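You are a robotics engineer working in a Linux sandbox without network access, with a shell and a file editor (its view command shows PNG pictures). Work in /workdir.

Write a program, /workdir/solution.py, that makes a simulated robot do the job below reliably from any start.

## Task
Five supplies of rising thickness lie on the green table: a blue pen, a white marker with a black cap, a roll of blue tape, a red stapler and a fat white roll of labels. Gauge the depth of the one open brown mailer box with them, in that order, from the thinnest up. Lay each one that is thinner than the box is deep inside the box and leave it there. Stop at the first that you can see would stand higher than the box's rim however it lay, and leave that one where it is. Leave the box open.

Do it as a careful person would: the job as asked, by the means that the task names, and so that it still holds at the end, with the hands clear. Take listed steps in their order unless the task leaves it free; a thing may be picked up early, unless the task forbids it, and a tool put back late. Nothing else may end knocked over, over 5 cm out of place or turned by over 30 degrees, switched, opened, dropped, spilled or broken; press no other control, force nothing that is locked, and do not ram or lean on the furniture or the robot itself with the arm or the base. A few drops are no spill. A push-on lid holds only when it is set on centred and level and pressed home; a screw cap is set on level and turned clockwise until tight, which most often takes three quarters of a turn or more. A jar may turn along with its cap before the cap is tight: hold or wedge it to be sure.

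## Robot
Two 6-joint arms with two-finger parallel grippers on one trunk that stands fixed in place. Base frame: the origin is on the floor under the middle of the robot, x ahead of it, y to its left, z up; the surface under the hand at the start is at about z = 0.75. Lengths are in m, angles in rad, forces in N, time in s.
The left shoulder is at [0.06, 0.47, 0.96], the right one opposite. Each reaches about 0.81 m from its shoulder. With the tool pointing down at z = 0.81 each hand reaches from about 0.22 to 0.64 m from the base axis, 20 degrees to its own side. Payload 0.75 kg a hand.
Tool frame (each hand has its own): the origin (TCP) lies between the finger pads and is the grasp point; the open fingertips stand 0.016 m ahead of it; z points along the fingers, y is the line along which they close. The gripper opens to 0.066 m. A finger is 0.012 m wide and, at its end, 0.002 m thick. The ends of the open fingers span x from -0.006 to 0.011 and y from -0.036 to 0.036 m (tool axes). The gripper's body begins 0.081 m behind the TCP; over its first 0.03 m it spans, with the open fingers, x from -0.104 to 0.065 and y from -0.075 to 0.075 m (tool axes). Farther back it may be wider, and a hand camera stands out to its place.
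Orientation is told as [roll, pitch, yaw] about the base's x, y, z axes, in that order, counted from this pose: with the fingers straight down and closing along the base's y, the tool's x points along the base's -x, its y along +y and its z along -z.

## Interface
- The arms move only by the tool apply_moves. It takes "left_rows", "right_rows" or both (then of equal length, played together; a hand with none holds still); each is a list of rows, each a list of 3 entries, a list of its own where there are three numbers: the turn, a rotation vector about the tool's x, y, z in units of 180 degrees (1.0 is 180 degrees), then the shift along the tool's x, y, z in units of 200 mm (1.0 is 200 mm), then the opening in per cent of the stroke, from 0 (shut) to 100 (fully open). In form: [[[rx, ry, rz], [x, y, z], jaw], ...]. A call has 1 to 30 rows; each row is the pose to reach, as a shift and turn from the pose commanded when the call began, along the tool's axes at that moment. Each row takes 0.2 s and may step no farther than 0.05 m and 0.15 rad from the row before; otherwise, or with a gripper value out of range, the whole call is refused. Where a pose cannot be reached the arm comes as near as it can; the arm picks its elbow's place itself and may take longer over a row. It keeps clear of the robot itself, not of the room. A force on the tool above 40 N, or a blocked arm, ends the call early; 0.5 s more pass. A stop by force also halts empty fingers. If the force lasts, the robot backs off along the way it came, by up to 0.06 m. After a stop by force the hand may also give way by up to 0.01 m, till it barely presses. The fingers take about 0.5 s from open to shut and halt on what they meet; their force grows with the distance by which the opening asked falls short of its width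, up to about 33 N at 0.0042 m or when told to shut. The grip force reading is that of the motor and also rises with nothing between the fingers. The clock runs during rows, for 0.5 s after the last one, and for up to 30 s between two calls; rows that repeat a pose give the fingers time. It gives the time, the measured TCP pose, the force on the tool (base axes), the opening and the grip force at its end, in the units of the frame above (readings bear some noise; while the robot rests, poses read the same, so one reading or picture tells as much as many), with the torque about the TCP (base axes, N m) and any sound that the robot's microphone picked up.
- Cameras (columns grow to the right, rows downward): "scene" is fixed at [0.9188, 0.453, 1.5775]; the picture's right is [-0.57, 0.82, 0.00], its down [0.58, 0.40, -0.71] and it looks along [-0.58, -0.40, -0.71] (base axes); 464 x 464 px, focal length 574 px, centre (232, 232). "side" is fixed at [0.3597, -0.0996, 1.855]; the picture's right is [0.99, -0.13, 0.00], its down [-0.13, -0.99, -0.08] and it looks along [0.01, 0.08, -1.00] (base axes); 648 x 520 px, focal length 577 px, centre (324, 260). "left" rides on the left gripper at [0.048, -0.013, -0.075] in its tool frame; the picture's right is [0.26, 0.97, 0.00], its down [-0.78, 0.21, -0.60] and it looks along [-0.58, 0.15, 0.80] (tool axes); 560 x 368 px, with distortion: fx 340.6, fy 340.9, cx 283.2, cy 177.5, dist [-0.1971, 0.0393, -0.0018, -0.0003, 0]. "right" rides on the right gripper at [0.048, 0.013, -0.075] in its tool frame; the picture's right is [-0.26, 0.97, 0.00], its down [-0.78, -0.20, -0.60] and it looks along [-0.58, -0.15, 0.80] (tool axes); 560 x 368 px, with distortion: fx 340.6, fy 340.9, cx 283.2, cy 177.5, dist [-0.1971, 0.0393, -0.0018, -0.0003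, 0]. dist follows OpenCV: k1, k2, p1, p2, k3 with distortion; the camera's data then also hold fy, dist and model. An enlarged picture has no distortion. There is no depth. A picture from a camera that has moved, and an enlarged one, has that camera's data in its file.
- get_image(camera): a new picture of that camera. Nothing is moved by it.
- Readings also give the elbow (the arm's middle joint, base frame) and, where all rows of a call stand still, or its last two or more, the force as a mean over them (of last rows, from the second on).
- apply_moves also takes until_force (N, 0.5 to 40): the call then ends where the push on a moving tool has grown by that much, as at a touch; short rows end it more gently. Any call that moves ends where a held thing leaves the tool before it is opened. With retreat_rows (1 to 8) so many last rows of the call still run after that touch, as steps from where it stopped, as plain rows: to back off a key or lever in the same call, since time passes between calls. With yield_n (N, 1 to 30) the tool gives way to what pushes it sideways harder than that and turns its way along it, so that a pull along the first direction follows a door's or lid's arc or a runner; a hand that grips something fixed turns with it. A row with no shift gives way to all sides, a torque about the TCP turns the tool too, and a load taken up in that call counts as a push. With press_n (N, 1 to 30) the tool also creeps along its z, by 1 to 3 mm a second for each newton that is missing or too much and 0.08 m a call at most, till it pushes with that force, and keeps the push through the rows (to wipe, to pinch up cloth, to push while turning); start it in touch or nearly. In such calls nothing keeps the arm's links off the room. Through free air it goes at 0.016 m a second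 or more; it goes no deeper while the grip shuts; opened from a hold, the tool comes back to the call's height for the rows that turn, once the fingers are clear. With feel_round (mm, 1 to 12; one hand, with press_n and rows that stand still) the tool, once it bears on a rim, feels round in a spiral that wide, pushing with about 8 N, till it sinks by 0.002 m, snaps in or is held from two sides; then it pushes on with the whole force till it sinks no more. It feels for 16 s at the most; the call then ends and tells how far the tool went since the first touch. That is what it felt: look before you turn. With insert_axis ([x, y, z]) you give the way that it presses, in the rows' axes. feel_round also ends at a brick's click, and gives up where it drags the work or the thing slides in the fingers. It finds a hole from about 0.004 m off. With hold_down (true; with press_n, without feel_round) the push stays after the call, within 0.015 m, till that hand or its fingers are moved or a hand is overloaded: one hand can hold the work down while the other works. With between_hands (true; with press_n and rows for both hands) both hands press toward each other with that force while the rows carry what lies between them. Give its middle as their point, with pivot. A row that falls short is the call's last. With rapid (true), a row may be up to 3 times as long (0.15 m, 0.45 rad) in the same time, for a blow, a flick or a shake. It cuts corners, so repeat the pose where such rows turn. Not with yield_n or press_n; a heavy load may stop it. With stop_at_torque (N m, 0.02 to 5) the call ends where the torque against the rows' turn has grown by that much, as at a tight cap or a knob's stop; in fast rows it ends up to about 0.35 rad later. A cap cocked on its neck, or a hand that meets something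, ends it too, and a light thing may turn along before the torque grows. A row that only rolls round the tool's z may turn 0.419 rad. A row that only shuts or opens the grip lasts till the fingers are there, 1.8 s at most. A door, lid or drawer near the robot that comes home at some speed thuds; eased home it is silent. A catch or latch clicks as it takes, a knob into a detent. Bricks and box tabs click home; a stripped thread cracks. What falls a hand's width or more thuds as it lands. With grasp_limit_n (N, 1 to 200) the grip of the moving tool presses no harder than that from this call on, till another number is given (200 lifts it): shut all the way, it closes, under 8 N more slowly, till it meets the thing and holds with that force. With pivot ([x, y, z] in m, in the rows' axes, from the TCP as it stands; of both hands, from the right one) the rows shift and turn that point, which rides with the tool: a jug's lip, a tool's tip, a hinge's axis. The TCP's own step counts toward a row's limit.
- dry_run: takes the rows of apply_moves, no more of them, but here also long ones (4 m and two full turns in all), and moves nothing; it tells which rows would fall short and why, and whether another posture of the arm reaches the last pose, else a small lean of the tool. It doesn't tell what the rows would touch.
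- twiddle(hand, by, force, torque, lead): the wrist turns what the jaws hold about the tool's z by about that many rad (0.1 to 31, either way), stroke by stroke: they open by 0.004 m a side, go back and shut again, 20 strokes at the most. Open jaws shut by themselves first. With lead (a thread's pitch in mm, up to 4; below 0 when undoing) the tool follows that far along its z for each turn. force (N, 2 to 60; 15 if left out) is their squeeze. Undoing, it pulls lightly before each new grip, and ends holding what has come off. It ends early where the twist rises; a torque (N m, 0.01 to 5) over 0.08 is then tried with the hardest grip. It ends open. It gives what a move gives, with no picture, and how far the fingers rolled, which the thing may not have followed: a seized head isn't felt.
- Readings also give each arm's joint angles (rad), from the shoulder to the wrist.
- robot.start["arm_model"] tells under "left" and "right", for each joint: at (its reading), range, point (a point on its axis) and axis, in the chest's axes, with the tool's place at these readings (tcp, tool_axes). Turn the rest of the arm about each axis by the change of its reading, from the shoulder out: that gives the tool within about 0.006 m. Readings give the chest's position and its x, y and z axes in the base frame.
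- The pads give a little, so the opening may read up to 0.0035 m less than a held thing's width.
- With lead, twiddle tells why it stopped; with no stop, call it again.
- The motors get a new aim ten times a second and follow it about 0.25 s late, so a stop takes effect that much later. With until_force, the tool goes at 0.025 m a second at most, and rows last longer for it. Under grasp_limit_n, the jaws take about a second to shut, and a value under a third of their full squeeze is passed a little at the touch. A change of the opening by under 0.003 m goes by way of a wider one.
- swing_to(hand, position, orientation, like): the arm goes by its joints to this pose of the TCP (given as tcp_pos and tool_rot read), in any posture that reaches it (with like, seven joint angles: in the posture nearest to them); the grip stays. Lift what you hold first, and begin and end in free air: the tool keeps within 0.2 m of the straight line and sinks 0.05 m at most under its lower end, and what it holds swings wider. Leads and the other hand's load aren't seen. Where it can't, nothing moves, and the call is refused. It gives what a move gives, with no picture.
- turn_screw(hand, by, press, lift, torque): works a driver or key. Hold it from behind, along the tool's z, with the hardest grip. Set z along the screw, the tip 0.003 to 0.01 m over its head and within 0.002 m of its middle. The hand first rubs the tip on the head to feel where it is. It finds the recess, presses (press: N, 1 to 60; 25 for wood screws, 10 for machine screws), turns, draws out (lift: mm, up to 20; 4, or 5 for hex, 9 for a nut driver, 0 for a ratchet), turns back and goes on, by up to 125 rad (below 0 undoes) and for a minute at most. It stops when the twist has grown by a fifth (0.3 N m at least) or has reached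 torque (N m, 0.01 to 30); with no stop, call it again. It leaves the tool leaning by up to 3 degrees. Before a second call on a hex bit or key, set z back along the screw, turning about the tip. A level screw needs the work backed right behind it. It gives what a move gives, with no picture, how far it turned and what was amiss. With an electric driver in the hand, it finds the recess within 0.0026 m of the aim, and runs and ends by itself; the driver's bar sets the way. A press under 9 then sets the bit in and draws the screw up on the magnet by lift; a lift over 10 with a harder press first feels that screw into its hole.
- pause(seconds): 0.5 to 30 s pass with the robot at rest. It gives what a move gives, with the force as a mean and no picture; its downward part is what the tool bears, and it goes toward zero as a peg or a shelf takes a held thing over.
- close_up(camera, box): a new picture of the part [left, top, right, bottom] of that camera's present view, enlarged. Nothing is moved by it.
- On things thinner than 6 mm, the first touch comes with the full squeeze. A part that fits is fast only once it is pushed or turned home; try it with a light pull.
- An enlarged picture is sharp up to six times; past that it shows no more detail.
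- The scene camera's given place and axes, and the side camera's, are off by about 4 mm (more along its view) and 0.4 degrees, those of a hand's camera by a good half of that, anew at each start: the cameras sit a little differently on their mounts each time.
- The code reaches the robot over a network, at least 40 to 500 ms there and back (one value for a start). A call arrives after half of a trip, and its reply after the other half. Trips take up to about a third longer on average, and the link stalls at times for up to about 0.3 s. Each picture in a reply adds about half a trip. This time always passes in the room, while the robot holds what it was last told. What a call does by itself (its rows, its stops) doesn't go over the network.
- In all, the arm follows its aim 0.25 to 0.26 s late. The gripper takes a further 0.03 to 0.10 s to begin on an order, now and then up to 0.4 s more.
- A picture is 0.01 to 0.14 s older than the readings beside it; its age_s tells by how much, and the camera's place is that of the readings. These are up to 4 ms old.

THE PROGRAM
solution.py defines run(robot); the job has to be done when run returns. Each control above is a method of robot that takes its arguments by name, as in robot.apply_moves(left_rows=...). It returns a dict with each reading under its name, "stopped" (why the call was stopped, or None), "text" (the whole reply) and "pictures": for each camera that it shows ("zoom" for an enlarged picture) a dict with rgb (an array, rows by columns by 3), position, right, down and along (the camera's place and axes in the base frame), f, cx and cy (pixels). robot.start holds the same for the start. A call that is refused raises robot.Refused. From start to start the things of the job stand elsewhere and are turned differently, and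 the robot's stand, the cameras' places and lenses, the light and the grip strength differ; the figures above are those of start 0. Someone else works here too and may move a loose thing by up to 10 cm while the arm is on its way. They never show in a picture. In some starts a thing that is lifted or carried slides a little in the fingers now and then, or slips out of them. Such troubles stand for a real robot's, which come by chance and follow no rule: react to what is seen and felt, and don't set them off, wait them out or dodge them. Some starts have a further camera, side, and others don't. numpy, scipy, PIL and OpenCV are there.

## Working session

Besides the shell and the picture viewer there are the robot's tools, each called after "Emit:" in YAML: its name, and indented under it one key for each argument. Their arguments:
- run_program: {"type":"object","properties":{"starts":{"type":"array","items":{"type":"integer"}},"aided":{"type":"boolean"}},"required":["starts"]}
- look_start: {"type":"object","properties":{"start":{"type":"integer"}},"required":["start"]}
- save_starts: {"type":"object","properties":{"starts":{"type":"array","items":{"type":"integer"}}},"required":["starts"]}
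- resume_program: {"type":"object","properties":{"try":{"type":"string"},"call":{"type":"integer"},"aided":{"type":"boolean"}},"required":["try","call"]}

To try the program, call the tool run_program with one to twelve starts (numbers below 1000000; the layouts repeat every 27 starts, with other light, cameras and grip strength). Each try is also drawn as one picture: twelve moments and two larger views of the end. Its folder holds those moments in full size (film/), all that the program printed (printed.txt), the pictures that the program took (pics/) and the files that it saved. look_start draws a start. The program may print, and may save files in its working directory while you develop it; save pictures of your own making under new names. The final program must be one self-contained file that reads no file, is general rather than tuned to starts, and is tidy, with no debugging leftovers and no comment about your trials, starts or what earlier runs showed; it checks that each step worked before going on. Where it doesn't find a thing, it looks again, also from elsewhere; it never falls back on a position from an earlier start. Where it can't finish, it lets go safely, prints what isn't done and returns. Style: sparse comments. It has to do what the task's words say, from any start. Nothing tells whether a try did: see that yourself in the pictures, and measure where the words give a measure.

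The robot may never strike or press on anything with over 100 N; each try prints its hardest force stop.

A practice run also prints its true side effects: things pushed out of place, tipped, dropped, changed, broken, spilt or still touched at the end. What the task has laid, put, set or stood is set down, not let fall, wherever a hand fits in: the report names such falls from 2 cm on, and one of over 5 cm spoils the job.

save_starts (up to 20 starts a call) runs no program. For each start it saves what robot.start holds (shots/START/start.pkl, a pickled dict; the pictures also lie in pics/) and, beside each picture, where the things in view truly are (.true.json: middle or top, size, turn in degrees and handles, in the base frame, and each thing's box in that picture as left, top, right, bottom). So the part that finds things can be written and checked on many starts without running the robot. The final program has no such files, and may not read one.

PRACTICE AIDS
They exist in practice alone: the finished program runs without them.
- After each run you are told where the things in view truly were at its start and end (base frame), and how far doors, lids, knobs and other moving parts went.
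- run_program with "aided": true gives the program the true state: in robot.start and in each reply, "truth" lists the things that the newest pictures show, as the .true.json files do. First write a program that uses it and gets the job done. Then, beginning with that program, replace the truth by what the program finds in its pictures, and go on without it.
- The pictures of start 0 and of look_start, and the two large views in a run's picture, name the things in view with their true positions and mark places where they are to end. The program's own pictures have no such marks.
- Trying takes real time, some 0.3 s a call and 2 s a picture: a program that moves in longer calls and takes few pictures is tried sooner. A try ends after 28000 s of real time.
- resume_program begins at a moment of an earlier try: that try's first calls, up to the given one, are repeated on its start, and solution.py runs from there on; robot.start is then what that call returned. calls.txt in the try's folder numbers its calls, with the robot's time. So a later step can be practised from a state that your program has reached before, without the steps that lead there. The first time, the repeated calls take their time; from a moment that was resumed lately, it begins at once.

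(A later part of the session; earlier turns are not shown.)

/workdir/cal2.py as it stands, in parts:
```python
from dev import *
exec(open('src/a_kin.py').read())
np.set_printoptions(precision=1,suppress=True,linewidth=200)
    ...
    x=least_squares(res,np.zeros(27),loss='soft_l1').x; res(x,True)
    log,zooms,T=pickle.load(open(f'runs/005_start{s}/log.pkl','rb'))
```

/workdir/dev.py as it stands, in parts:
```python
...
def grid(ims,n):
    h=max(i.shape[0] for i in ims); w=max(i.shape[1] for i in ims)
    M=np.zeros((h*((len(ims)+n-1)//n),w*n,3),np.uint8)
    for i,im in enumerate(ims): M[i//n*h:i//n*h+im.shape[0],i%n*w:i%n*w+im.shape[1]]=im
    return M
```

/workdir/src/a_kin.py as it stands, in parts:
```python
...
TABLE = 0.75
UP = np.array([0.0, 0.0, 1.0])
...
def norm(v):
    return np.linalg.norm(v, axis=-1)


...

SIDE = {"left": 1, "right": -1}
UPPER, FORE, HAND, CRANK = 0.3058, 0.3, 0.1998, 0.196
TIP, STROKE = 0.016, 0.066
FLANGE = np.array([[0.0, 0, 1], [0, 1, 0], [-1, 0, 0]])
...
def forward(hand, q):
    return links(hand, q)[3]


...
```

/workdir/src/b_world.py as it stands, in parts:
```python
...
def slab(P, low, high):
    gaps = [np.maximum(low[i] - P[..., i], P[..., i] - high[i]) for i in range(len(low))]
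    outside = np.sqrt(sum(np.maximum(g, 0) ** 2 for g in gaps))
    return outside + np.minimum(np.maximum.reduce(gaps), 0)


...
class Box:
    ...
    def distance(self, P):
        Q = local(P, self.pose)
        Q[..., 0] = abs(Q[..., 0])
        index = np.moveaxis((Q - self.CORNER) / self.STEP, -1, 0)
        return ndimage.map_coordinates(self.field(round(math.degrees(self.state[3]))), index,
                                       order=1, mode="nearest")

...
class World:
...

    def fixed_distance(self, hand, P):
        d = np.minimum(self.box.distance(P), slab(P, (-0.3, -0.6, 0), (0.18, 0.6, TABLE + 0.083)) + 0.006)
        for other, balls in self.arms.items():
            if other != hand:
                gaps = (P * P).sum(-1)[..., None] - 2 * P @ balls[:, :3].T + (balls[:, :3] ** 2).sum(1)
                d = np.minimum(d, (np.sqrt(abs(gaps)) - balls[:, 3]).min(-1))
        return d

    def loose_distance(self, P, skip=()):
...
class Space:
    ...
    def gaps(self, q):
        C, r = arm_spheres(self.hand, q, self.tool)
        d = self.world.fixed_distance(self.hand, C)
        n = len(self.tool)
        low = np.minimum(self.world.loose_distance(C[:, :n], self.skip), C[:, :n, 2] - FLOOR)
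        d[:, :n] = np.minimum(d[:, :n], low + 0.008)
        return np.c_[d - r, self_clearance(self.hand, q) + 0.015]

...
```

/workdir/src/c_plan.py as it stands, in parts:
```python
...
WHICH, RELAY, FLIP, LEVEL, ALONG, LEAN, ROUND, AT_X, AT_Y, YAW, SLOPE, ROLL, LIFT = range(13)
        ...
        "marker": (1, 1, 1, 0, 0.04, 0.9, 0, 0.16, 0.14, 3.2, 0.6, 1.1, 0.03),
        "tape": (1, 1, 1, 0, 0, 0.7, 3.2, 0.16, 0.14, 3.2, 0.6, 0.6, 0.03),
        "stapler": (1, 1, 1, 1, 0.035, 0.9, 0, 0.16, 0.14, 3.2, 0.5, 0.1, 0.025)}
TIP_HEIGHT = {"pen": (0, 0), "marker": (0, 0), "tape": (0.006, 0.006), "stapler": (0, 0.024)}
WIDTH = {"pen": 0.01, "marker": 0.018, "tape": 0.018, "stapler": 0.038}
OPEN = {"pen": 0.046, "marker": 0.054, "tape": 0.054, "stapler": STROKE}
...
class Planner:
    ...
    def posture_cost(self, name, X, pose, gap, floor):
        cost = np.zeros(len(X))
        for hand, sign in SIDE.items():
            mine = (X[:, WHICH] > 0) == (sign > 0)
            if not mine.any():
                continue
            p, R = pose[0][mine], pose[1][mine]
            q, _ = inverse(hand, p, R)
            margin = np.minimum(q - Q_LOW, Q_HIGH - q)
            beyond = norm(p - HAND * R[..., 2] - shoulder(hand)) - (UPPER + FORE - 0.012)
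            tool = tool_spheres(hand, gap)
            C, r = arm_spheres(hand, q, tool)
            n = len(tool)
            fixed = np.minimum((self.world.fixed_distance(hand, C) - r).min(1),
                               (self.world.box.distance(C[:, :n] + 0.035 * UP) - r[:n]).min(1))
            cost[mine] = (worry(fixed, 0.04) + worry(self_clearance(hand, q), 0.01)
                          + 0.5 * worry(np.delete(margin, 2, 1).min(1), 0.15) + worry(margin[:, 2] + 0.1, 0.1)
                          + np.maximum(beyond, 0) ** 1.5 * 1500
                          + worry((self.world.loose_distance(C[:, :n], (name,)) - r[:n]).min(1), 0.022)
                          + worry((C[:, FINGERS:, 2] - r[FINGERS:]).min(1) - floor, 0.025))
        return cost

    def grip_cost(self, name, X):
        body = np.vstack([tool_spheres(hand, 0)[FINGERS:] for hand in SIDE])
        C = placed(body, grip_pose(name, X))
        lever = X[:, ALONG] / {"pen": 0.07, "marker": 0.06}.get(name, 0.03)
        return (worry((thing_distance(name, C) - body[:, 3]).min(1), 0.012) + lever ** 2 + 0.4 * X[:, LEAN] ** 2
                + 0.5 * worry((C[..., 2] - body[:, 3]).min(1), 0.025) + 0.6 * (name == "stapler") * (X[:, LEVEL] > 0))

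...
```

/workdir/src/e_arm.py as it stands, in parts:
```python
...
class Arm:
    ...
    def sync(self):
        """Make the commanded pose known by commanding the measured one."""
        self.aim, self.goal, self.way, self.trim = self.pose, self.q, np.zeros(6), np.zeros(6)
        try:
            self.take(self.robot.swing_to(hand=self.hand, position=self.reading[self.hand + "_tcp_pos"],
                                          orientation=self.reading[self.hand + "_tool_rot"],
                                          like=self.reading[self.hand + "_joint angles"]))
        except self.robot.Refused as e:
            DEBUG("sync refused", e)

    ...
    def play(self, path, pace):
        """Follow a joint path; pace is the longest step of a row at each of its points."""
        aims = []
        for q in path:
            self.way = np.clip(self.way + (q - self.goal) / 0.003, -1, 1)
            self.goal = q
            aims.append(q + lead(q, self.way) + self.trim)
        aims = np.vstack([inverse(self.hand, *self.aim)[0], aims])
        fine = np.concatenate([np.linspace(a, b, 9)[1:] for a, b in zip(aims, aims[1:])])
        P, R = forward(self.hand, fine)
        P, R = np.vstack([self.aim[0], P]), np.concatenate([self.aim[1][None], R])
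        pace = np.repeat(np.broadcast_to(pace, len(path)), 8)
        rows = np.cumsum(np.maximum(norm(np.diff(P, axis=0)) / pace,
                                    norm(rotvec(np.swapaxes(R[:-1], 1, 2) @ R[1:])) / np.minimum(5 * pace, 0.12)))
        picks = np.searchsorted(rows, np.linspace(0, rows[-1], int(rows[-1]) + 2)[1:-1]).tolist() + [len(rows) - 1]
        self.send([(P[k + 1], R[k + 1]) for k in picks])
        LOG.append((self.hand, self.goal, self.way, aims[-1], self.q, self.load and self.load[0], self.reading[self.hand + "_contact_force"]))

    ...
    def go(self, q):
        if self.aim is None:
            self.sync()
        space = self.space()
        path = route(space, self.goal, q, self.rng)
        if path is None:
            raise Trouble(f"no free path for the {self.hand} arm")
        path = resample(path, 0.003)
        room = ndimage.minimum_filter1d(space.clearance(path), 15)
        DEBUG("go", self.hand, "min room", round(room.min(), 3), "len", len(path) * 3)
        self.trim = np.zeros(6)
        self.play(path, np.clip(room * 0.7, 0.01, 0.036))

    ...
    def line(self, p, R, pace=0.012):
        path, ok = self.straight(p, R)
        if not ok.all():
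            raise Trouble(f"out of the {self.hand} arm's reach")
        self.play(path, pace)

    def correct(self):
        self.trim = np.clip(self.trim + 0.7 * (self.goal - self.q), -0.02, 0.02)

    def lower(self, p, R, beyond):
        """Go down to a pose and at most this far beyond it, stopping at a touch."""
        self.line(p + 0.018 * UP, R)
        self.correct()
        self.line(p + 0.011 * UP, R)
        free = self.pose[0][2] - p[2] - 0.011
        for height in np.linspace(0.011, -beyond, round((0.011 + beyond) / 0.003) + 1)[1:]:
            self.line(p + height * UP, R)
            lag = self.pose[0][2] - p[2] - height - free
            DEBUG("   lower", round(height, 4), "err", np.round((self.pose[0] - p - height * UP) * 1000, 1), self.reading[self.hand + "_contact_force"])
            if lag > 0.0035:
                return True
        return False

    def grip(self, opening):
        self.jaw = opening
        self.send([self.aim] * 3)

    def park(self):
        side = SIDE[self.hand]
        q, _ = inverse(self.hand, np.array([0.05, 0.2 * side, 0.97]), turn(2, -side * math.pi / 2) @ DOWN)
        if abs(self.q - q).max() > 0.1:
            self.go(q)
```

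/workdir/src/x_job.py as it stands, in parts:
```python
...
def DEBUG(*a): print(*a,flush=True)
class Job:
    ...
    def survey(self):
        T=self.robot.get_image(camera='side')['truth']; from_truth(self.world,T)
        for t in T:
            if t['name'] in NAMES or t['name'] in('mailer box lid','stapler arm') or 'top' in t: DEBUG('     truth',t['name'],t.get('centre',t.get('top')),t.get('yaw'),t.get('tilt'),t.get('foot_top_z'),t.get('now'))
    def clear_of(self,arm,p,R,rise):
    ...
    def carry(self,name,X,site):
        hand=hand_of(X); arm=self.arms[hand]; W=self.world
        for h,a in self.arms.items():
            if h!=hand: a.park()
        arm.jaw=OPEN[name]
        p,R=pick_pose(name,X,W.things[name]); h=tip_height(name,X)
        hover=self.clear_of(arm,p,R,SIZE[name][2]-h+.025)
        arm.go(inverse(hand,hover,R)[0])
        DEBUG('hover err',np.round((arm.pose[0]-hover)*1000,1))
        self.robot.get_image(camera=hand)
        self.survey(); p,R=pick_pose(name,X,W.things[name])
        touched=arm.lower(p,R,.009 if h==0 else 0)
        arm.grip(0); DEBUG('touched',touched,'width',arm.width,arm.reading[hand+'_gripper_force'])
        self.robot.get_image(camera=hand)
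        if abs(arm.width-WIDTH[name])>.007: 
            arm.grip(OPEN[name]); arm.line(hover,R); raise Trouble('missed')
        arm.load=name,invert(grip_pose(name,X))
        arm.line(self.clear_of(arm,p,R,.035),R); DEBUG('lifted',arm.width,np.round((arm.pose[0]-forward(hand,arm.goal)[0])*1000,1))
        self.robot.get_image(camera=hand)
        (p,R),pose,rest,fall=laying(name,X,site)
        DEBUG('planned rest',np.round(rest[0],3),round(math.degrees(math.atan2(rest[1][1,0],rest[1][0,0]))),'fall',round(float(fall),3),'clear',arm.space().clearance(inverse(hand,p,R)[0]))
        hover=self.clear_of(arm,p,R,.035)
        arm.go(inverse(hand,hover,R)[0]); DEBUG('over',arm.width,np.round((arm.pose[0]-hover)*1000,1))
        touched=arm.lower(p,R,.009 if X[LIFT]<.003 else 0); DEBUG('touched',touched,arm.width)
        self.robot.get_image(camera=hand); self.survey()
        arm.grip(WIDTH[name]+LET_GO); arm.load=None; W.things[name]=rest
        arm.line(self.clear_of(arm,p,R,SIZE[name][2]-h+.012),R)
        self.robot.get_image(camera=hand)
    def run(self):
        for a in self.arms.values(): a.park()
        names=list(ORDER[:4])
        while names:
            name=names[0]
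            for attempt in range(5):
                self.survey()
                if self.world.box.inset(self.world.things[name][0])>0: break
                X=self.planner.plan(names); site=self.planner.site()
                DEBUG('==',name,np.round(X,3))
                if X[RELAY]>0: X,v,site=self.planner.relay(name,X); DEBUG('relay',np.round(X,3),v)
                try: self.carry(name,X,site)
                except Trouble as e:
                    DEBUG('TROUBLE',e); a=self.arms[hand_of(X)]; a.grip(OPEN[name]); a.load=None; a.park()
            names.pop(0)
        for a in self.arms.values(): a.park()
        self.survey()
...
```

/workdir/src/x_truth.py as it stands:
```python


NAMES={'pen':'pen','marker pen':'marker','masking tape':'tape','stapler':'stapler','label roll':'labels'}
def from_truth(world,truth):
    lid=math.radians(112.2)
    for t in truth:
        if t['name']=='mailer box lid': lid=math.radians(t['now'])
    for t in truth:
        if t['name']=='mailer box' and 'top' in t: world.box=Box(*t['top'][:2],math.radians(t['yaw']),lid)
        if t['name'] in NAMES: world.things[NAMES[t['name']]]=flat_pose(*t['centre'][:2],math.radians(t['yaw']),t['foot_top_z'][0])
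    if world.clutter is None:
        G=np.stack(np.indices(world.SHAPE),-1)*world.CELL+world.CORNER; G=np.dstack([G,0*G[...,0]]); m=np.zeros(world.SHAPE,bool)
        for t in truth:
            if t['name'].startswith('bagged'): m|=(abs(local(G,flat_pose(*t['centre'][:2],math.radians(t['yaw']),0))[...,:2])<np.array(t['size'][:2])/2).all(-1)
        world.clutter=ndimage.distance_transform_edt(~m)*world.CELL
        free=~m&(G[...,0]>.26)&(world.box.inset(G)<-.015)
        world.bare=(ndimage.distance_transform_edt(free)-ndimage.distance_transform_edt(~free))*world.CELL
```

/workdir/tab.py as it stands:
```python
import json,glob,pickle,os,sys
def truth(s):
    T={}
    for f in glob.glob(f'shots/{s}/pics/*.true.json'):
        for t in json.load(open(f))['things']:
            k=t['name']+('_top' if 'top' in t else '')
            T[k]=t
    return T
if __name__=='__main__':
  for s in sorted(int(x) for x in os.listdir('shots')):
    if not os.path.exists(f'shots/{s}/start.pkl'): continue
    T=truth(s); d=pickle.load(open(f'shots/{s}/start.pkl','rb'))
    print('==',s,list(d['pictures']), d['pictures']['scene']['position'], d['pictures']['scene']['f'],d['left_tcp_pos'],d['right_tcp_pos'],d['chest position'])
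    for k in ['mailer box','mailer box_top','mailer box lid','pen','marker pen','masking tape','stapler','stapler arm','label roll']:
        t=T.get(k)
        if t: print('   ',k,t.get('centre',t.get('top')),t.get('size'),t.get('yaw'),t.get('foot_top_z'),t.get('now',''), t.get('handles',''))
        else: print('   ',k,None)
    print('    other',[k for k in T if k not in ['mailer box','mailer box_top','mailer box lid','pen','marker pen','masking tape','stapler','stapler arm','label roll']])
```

```bash
cd /workdir && cat > an1.py <<'E'
from dev import *
exec(open('src/a_kin.py').read())
import matplotlib; matplotlib.use('Agg'); import matplotlib.pyplot as plt
L=[]
for f in sys.argv[1:]: L+=pickle.load(open(f+'/log.pkl','rb'))
fig,ax=plt.subplots(2,3,figsize=(16,9))
G=np.array([l[1] for l in L]); Wy=np.array([l[2] for l in L]); A=np.array([l[3] for l in L]); Q=np.array([l[4] for l in L])
z=np.array([forward(l[0],l[4])[0][2] for l in L]); free=z>.772
reach=UPPER*np.sin(G[:,1]+CRANK)+FORE*np.sin(G[:,1]+G[:,2])
for j,a in enumerate(ax.flat):
    a.scatter(reach[free],np.degrees(Q-A)[free,j],c=Wy[free,j],cmap='coolwarm',s=12); a.set_title(f'joint {j} read-aim (red=+)'); a.grid()
plt.savefig('v/a.png',dpi=80)
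E
python an1.py runs/007_start0 runs/007_start12 || echo nompl; grep -n -B3 -A12 "== stapler" runs/007_start0/printed.txt | grep -E "stapler|width|==" | cut -c1-150
```

```text
nompl
427-     truth stapler [0.278, -0.338, 0.766] -23.0 0 [0.75, 0.782] None
429-     truth stapler arm [0.279, -0.339, 0.791] None None None -0.0
430:== stapler [-0.851 -0.181  0.626  0.237  0.021  0.641  0.    -0.06  -0.051 -2.288 -0.073  0.048 -0.016]
437-     truth stapler [0.278, -0.338, 0.766] -23.0 0 [0.75, 0.782] None
438-     truth stapler arm [0.279, -0.339, 0.791] None None None -0.0
451-     truth stapler [0.313, -0.29, 0.766] -4.0 0 [0.75, 0.782] None
452-     truth stapler arm [0.315, -0.29, 0.791] None None None -0.0
454:== stapler [-0.851 -0.181  0.626  0.237 -0.002  0.459  0.    -0.062 -0.05  -2.332  0.073  0.048 -0.022]
461-     truth stapler [0.313, -0.29, 0.766] -4.0 0 [0.75, 0.782] None
462-     truth stapler arm [0.315, -0.29, 0.791] None None None -0.0Traceback (most recent call last):
  File "/workdir/an1.py", line 3, in <module>
    import matplotlib; matplotlib.use('Agg'); import matplotlib.pyplot as plt
    ^^^^^^^^^^^^^^^^^
ModuleNotFoundError: No module named 'matplotlib'
```

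View /workdir/runs/007_start0/film.png

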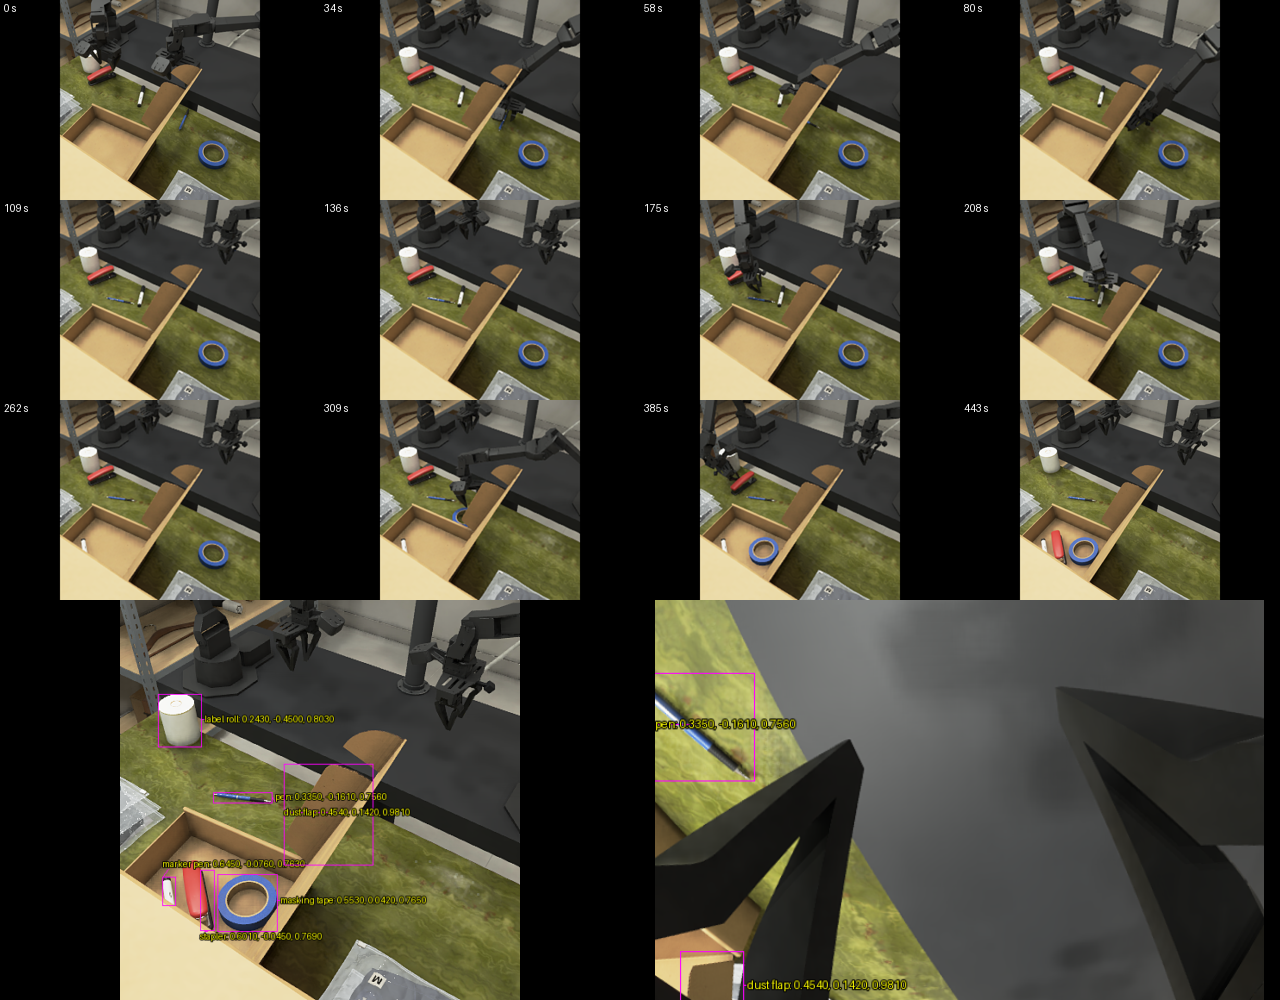

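```bash
cd /workdir && cat >> dev.py <<'E'
def scatter(x,y,c,title,w=520,h=380):
    im=np.full((h,w,3),255,np.uint8); x0,x1,y0,y1=x.min(),x.max()+1e-9,y.min(),y.max()+1e-9
    X=lambda v:int(45+(v-x0)/(x1-x0)*(w-60)); Y=lambda v:int(h-25-(v-y0)/(y1-y0)*(h-50))
    for v in np.linspace(x0,x1,6): cv2.line(im,(X(v),20),(X(v),h-25),(220,)*3); cv2.putText(im,f'{v:.2f}',(X(v)-15,h-8),0,.4,(0,0,0))
    for v in np.linspace(y0,y1,7): cv2.line(im,(45,Y(v)),(w-15,Y(v)),(220,)*3); cv2.putText(im,f'{v:.2f}',(2,Y(v)+4),0,.4,(0,0,0))
    for a,b,k in zip(x,y,c): cv2.circle(im,(X(a),Y(b)),2,(int(127-127*k),int(160*(1-abs(k))),int(127+127*k)),-1)
    cv2.putText(im,title,(60,14),0,.5,(0,0,0)); return im
def sheet(fs,n=4,w=400):
    ims=[]
    for f in fs:
        im=cv2.imread(f); im=cv2.resize(im,(w,int(w*im.shape[0]/im.shape[1])),interpolation=cv2.INTER_AREA); cv2.putText(im,os.path.basename(f),(5,16),0,.5,(0,0,255),1); ims.append(im)
    return grid(ims,n)
E
cat > an1.py <<'E'
from dev import *
exec(open('src/a_kin.py').read())
L=[]
for f in sys.argv[1:]: L+=pickle.load(open(f+'/log.pkl','rb'))
G=np.array([l[1] for l in L]); Wy=np.array([l[2] for l in L]); A=np.array([l[3] for l in L]); Q=np.array([l[4] for l in L])
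z=np.array([forward(l[0],l[4])[0][2] for l in L]); free=z>.772
reach=UPPER*np.sin(G[:,1]+CRANK)+FORE*np.sin(G[:,1]+G[:,2])
cv2.imwrite('v/a.png',grid([scatter(reach[free],np.degrees(Q-A)[free,j],Wy[free,j],f'joint {j} read-aim (red=+)') for j in range(6)],3))
E
python an1.py runs/007_start0 runs/007_start12; python - <<'E'
from dev import *
fs=sorted(glob.glob('runs/007_start0/pics/*_left.png')+glob.glob('runs/007_start0/pics/*_right.png'))
cv2.imwrite('v/b.png',sheet(fs[-20:]))
E
```

```text
(no output)
```

View /workdir/v/a.png

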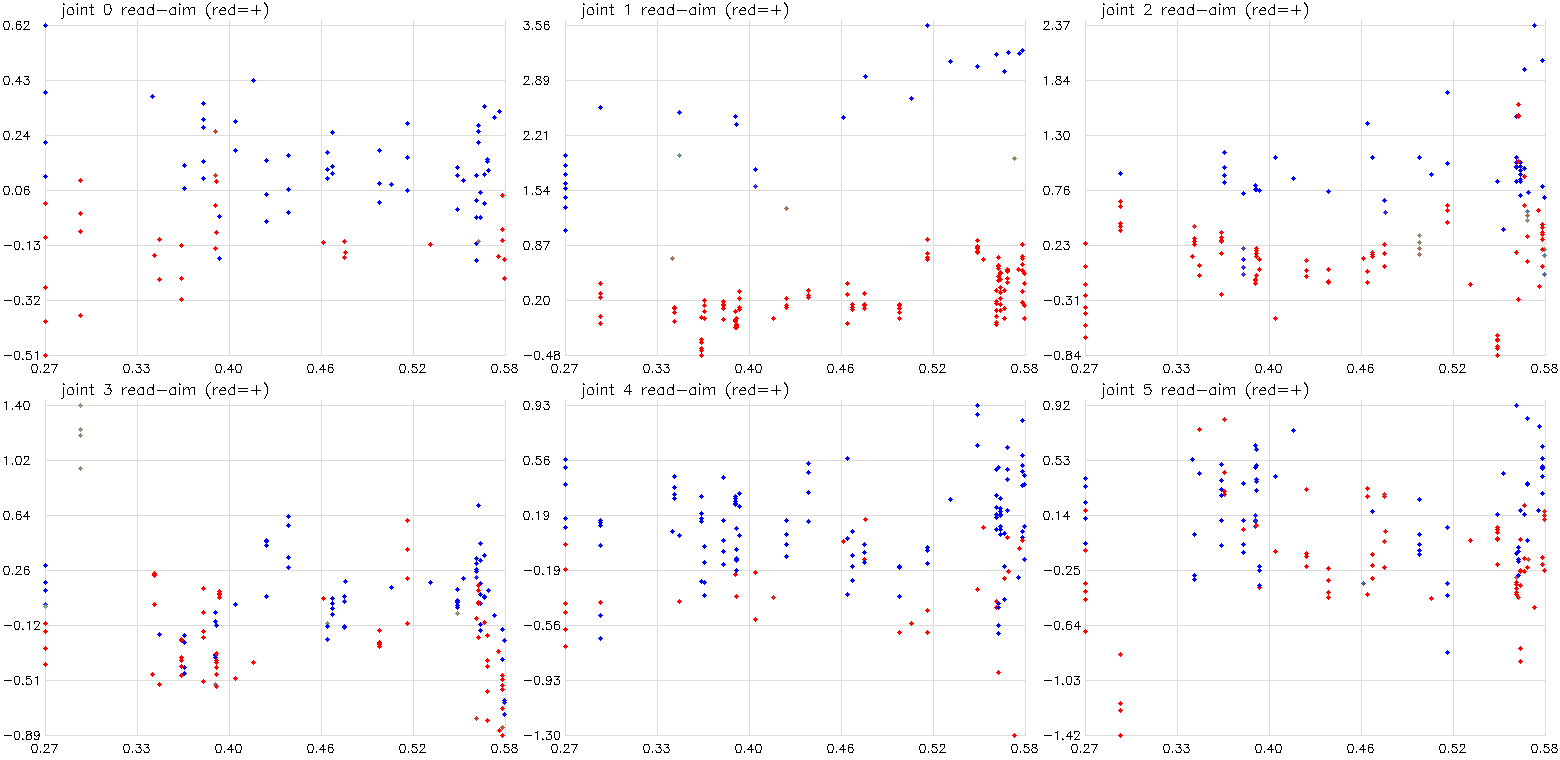

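View /workdir/v/b.png

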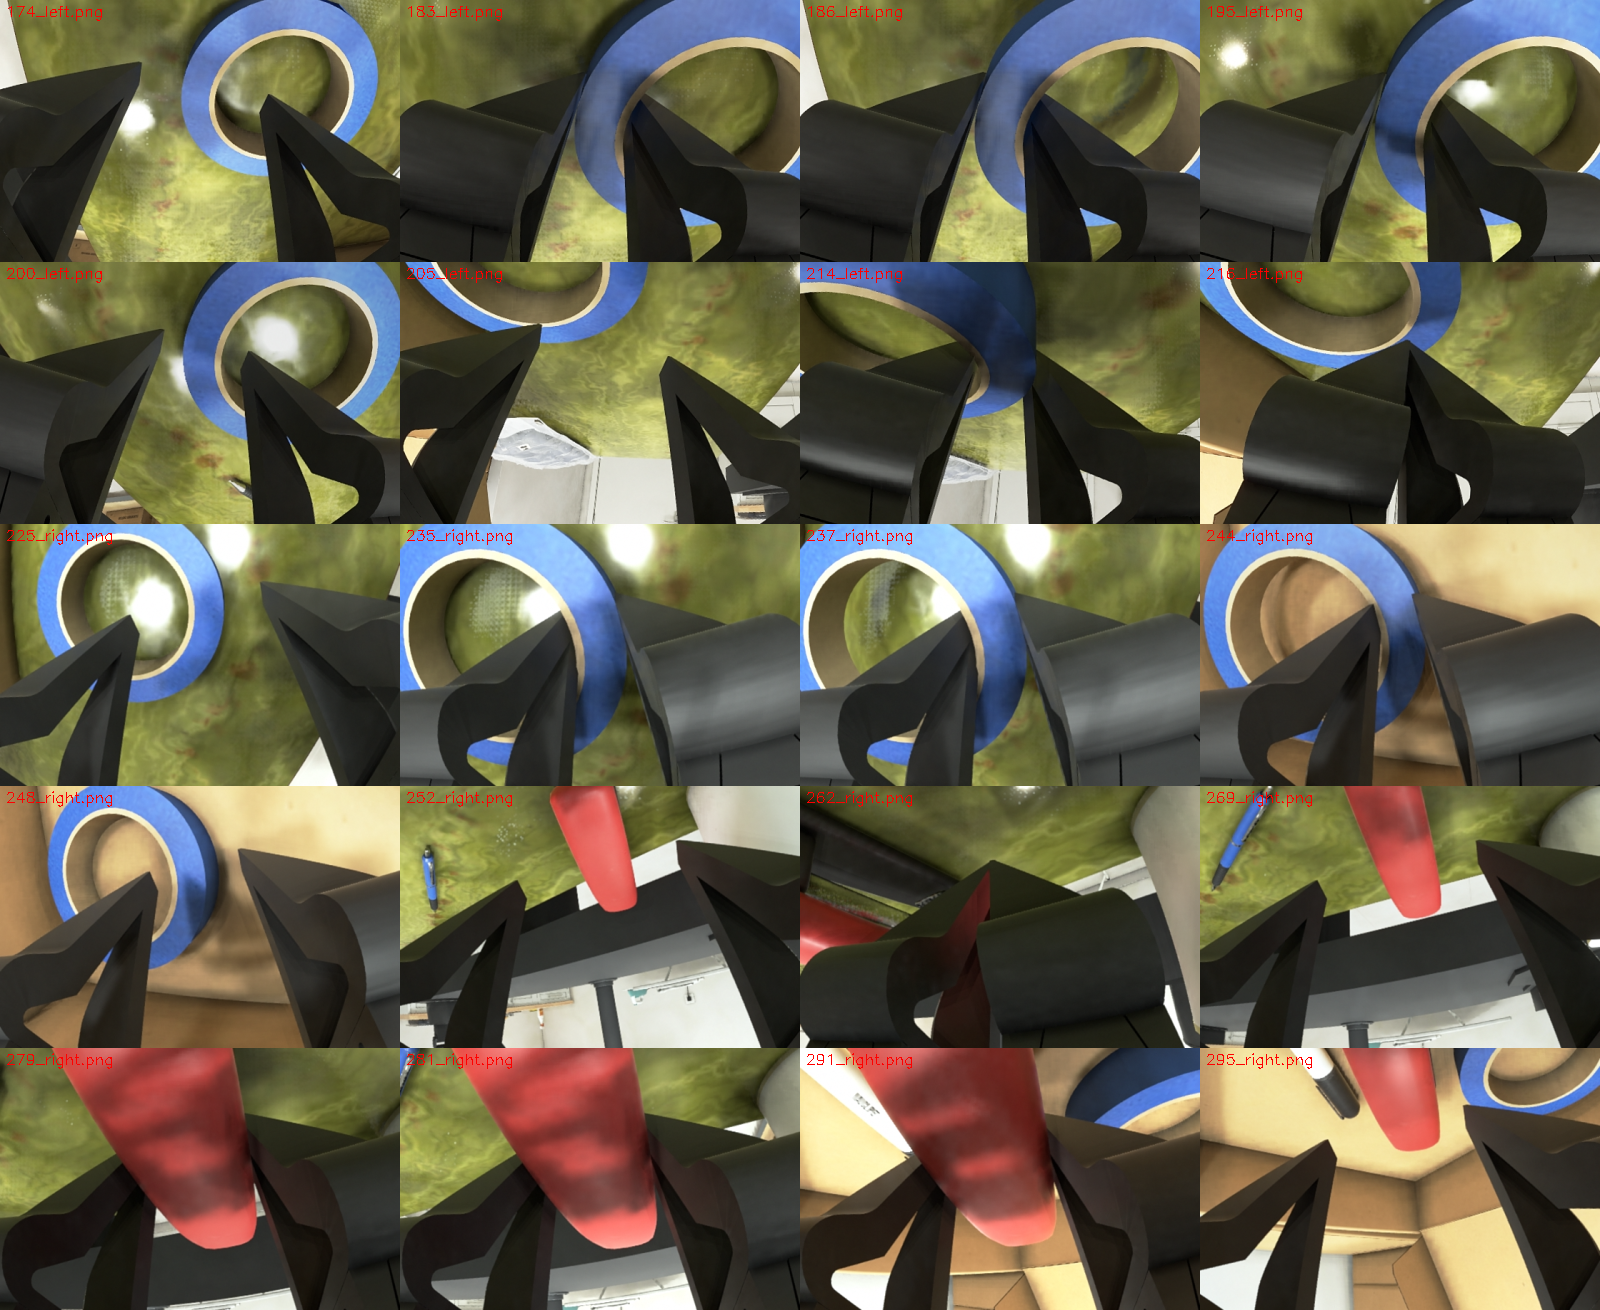

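```bash
cd /workdir && cat > an2.py <<'E'
from dev import *
exec(open('src/a_kin.py').read())
L=[]
for f in sys.argv[1:]: L+=pickle.load(open(f+'/log.pkl','rb'))
G=np.array([l[1] for l in L]); Wy=np.array([l[2] for l in L]); A=np.array([l[3] for l in L]); Q=np.array([l[4] for l in L]); F=np.array([l[6] for l in L])
z=np.array([forward(l[0],l[4])[0][2] for l in L]); free=z>.772
e=Q[:,2]
cv2.imwrite('v/a.png',grid([scatter(e[free],norm(F)[free],Wy[free,2],'|F| vs e, colour elbow way'),scatter(e[free],norm(F)[free],Wy[free,1],'|F| vs e, colour shoulder way'),scatter(e[free],F[free,2],Wy[free,1],'Fz vs e, shoulder way'),
 scatter(np.degrees(Q-A)[free,2],np.degrees(Q-A)[free,1],np.clip(norm(F)[free]/12-1,-1,1),'dq1 vs dq2 colour |F|'),scatter(e[free],np.degrees(Q-A)[free,2],Wy[free,2],'dq2 vs e'),scatter(np.degrees(Q-A)[free,1],F[free,2],Wy[free,1],'Fz vs dq1')],3))
E
python an2.py runs/007_start0 runs/007_start12
```

```text
(no output)
```

View /workdir/v/a.png

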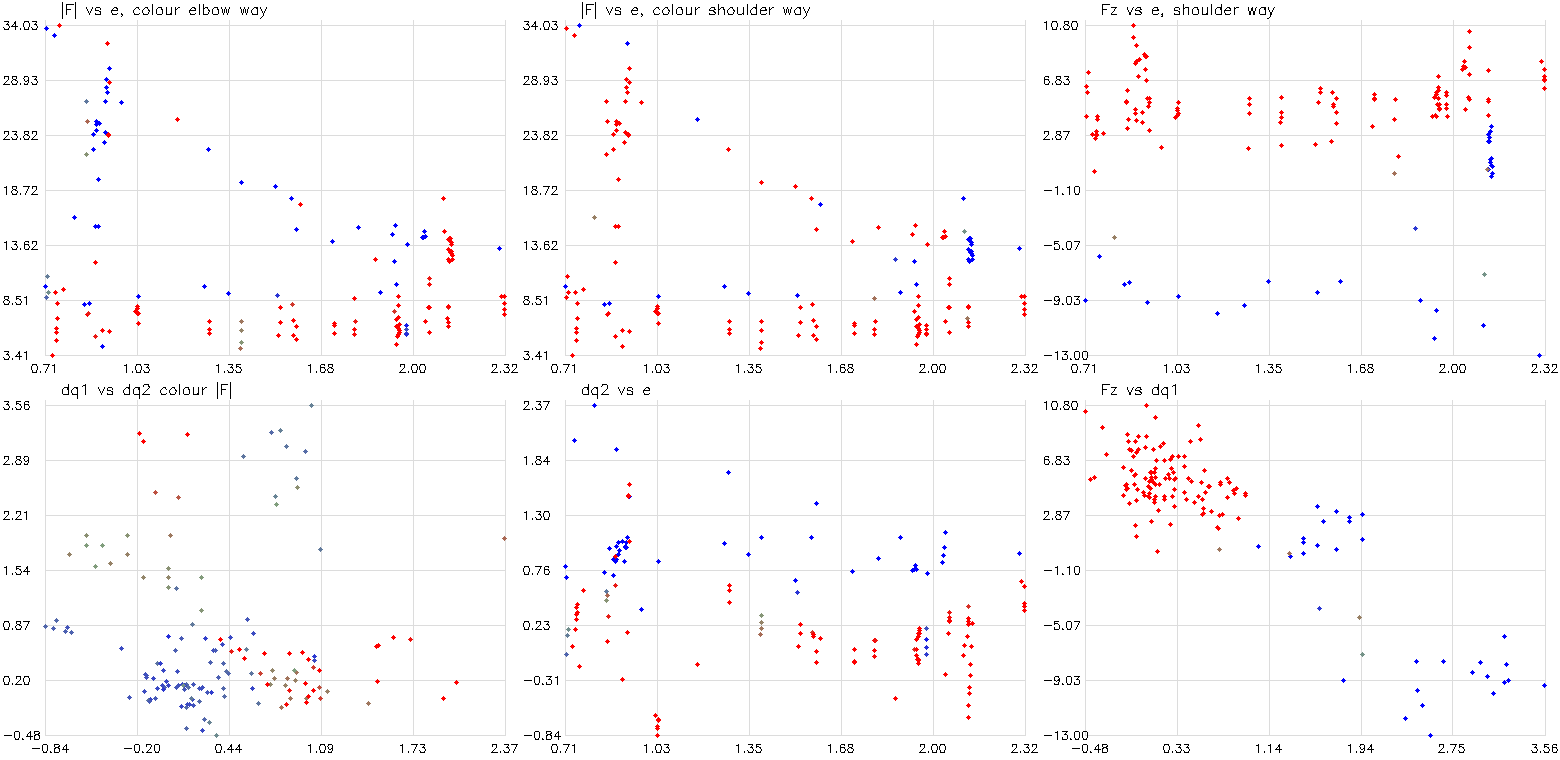

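```bash
cd /workdir && python - <<'E'
s=open('src/e_arm.py').read()
a=s.index('    def correct(self)'); b=s.index('    def grip(self')
s=s[:a]+'''    def lower(self, p, R, beyond):
        """Step down to a pose and at most this far beyond it, stopping at a touch; then rest without pressing."""
        self.line(p + 0.02 * UP, R)
        aim, free = p + 0.014 * UP, []
        for _ in range(14):
            aim[:2] += np.clip(0.4 * (p - self.pose[0])[:2], -0.002, 0.002)
            self.line(aim, R)
            height = self.pose[0][2] - p[2]
            now = np.array([self.reading[self.hand + "_contact_force"][2], self.pose[0][2] - aim[2]])
            push, lag = now - np.median(free or [now], axis=0)
            DEBUG("   lower", round(aim[2] - p[2], 4), "pos", np.round((self.pose[0] - p) * 1000, 1), self.reading[self.hand + "_contact_force"], round(push, 1), round(lag * 1000, 1))
            touched = push > 7 or push > 3.5 and lag > 0.0015 or lag > 0.009
            if touched or height < 0.001 - beyond:
                break
            if push < 2:
                free.append(now)
            aim[2] -= np.clip(height + beyond, 0.0015, 0.003)
        self.relax()
        DEBUG("   relaxed", np.round((self.pose[0] - p) * 1000, 1), self.reading[self.hand + "_contact_force"])
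        return touched

    def relax(self):
        self.goal, self.way = self.q, np.zeros(6)
        self.play(self.q[None], 0.03)

'''+s[b:]
s=s.replace("self.aim, self.goal, self.way, self.trim = self.pose, self.q, np.zeros(6), np.zeros(6)","self.aim, self.goal, self.way = self.pose, self.q, np.zeros(6)")
s=s.replace(" + self.trim)",")").replace("        self.trim = np.zeros(6)\n","")
open('src/e_arm.py','w').write(s)
s=open('src/c_plan.py').read()
s=s.replace("self.world.fixed_distance(hand, C)","self.world.fixed_distance(C)")
s=s.replace('"tape": (0.006, 0.006)','"tape": (0, 0.006)').replace('"tape": (1, 1, 1, 0, 0, 0.7,','"tape": (1, 1, 1, 1, 0, 0.65,').replace('''0.6 * (name == "stapler") * (X[:, LEVEL] > 0)''','0.4 * (X[:, LEVEL] > 0)')
open('src/c_plan.py','w').write(s)
s=open('src/b_world.py').read()
s=s.replace('''    def fixed_distance(self, hand, P):
        d = np.minimum(self.box.distance(P), slab(P, (-0.3, -0.6, 0), (0.18, 0.6, TABLE + 0.083)) + 0.006)
        for other, balls in self.arms.items():
            if other != hand:
                gaps = (P * P).sum(-1)[..., None] - 2 * P @ balls[:, :3].T + (balls[:, :3] ** 2).sum(1)
                d = np.minimum(d, (np.sqrt(abs(gaps)) - balls[:, 3]).min(-1))
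        return d
''','''    def fixed_distance(self, P):
        return np.minimum(self.box.distance(P), slab(P, (-0.3, -0.6, 0), (0.18, 0.6, TABLE + 0.083)) + 0.006)

    def other_arm_distance(self, hand, P):
        balls = self.arms[OTHER[hand]]
        gaps = (P * P).sum(-1)[..., None] - 2 * P @ balls[:, :3].T + (balls[:, :3] ** 2).sum(1)
        return (np.sqrt(abs(gaps)) - balls[:, 3]).min(-1)
''').replace("d = self.world.fixed_distance(self.hand, C)","d = np.minimum(self.world.fixed_distance(C), self.world.other_arm_distance(self.hand, C))")
open('src/b_world.py','w').write(s)
s=open('src/a_kin.py').read()
s=s.replace('SIDE = {"left": 1, "right": -1}\n','SIDE = {"left": 1, "right": -1}\nOTHER = {"left": "right", "right": "left"}\n')
open('src/a_kin.py','w').write(s)
s=open('src/x_job.py').read()
s=s.replace("touched=arm.lower(p,R,.009 if X[LIFT]<.003 else 0)","touched=arm.lower(p,R,.006 if X[LIFT]<.003 else 0)")
s=s.replace("a.grip(OPEN[name]); a.load=None; a.park()","a.jaw=OPEN[name]; a.load=None; a.park()")
s=s.replace("""if t['name'] in NAMES or t['name'] in('mailer box lid','stapler arm') or 'top' in t:""","""if NAMES.get(t['name'])==getattr(self,'name',0) or t['name']=='mailer box lid' and t['now']>5 or 'top' in t:""").replace("name=names[0]","name=self.name=names[0]")
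open('src/x_job.py','w').write(s)
E
cat > mk.sh <<'E'
cat src/a_kin.py src/b_world.py src/c_plan.py src/e_arm.py src/x_truth.py src/x_job.py > solution.py; python -c "import solution"
E
sh mk.sh; cat > show.sh <<'E'
grep -v -E "^(left_|right_|chest|t:|stops|.*joints allow)" $1/printed.txt | cut -c1-190
E
```

```text
(no output)
```

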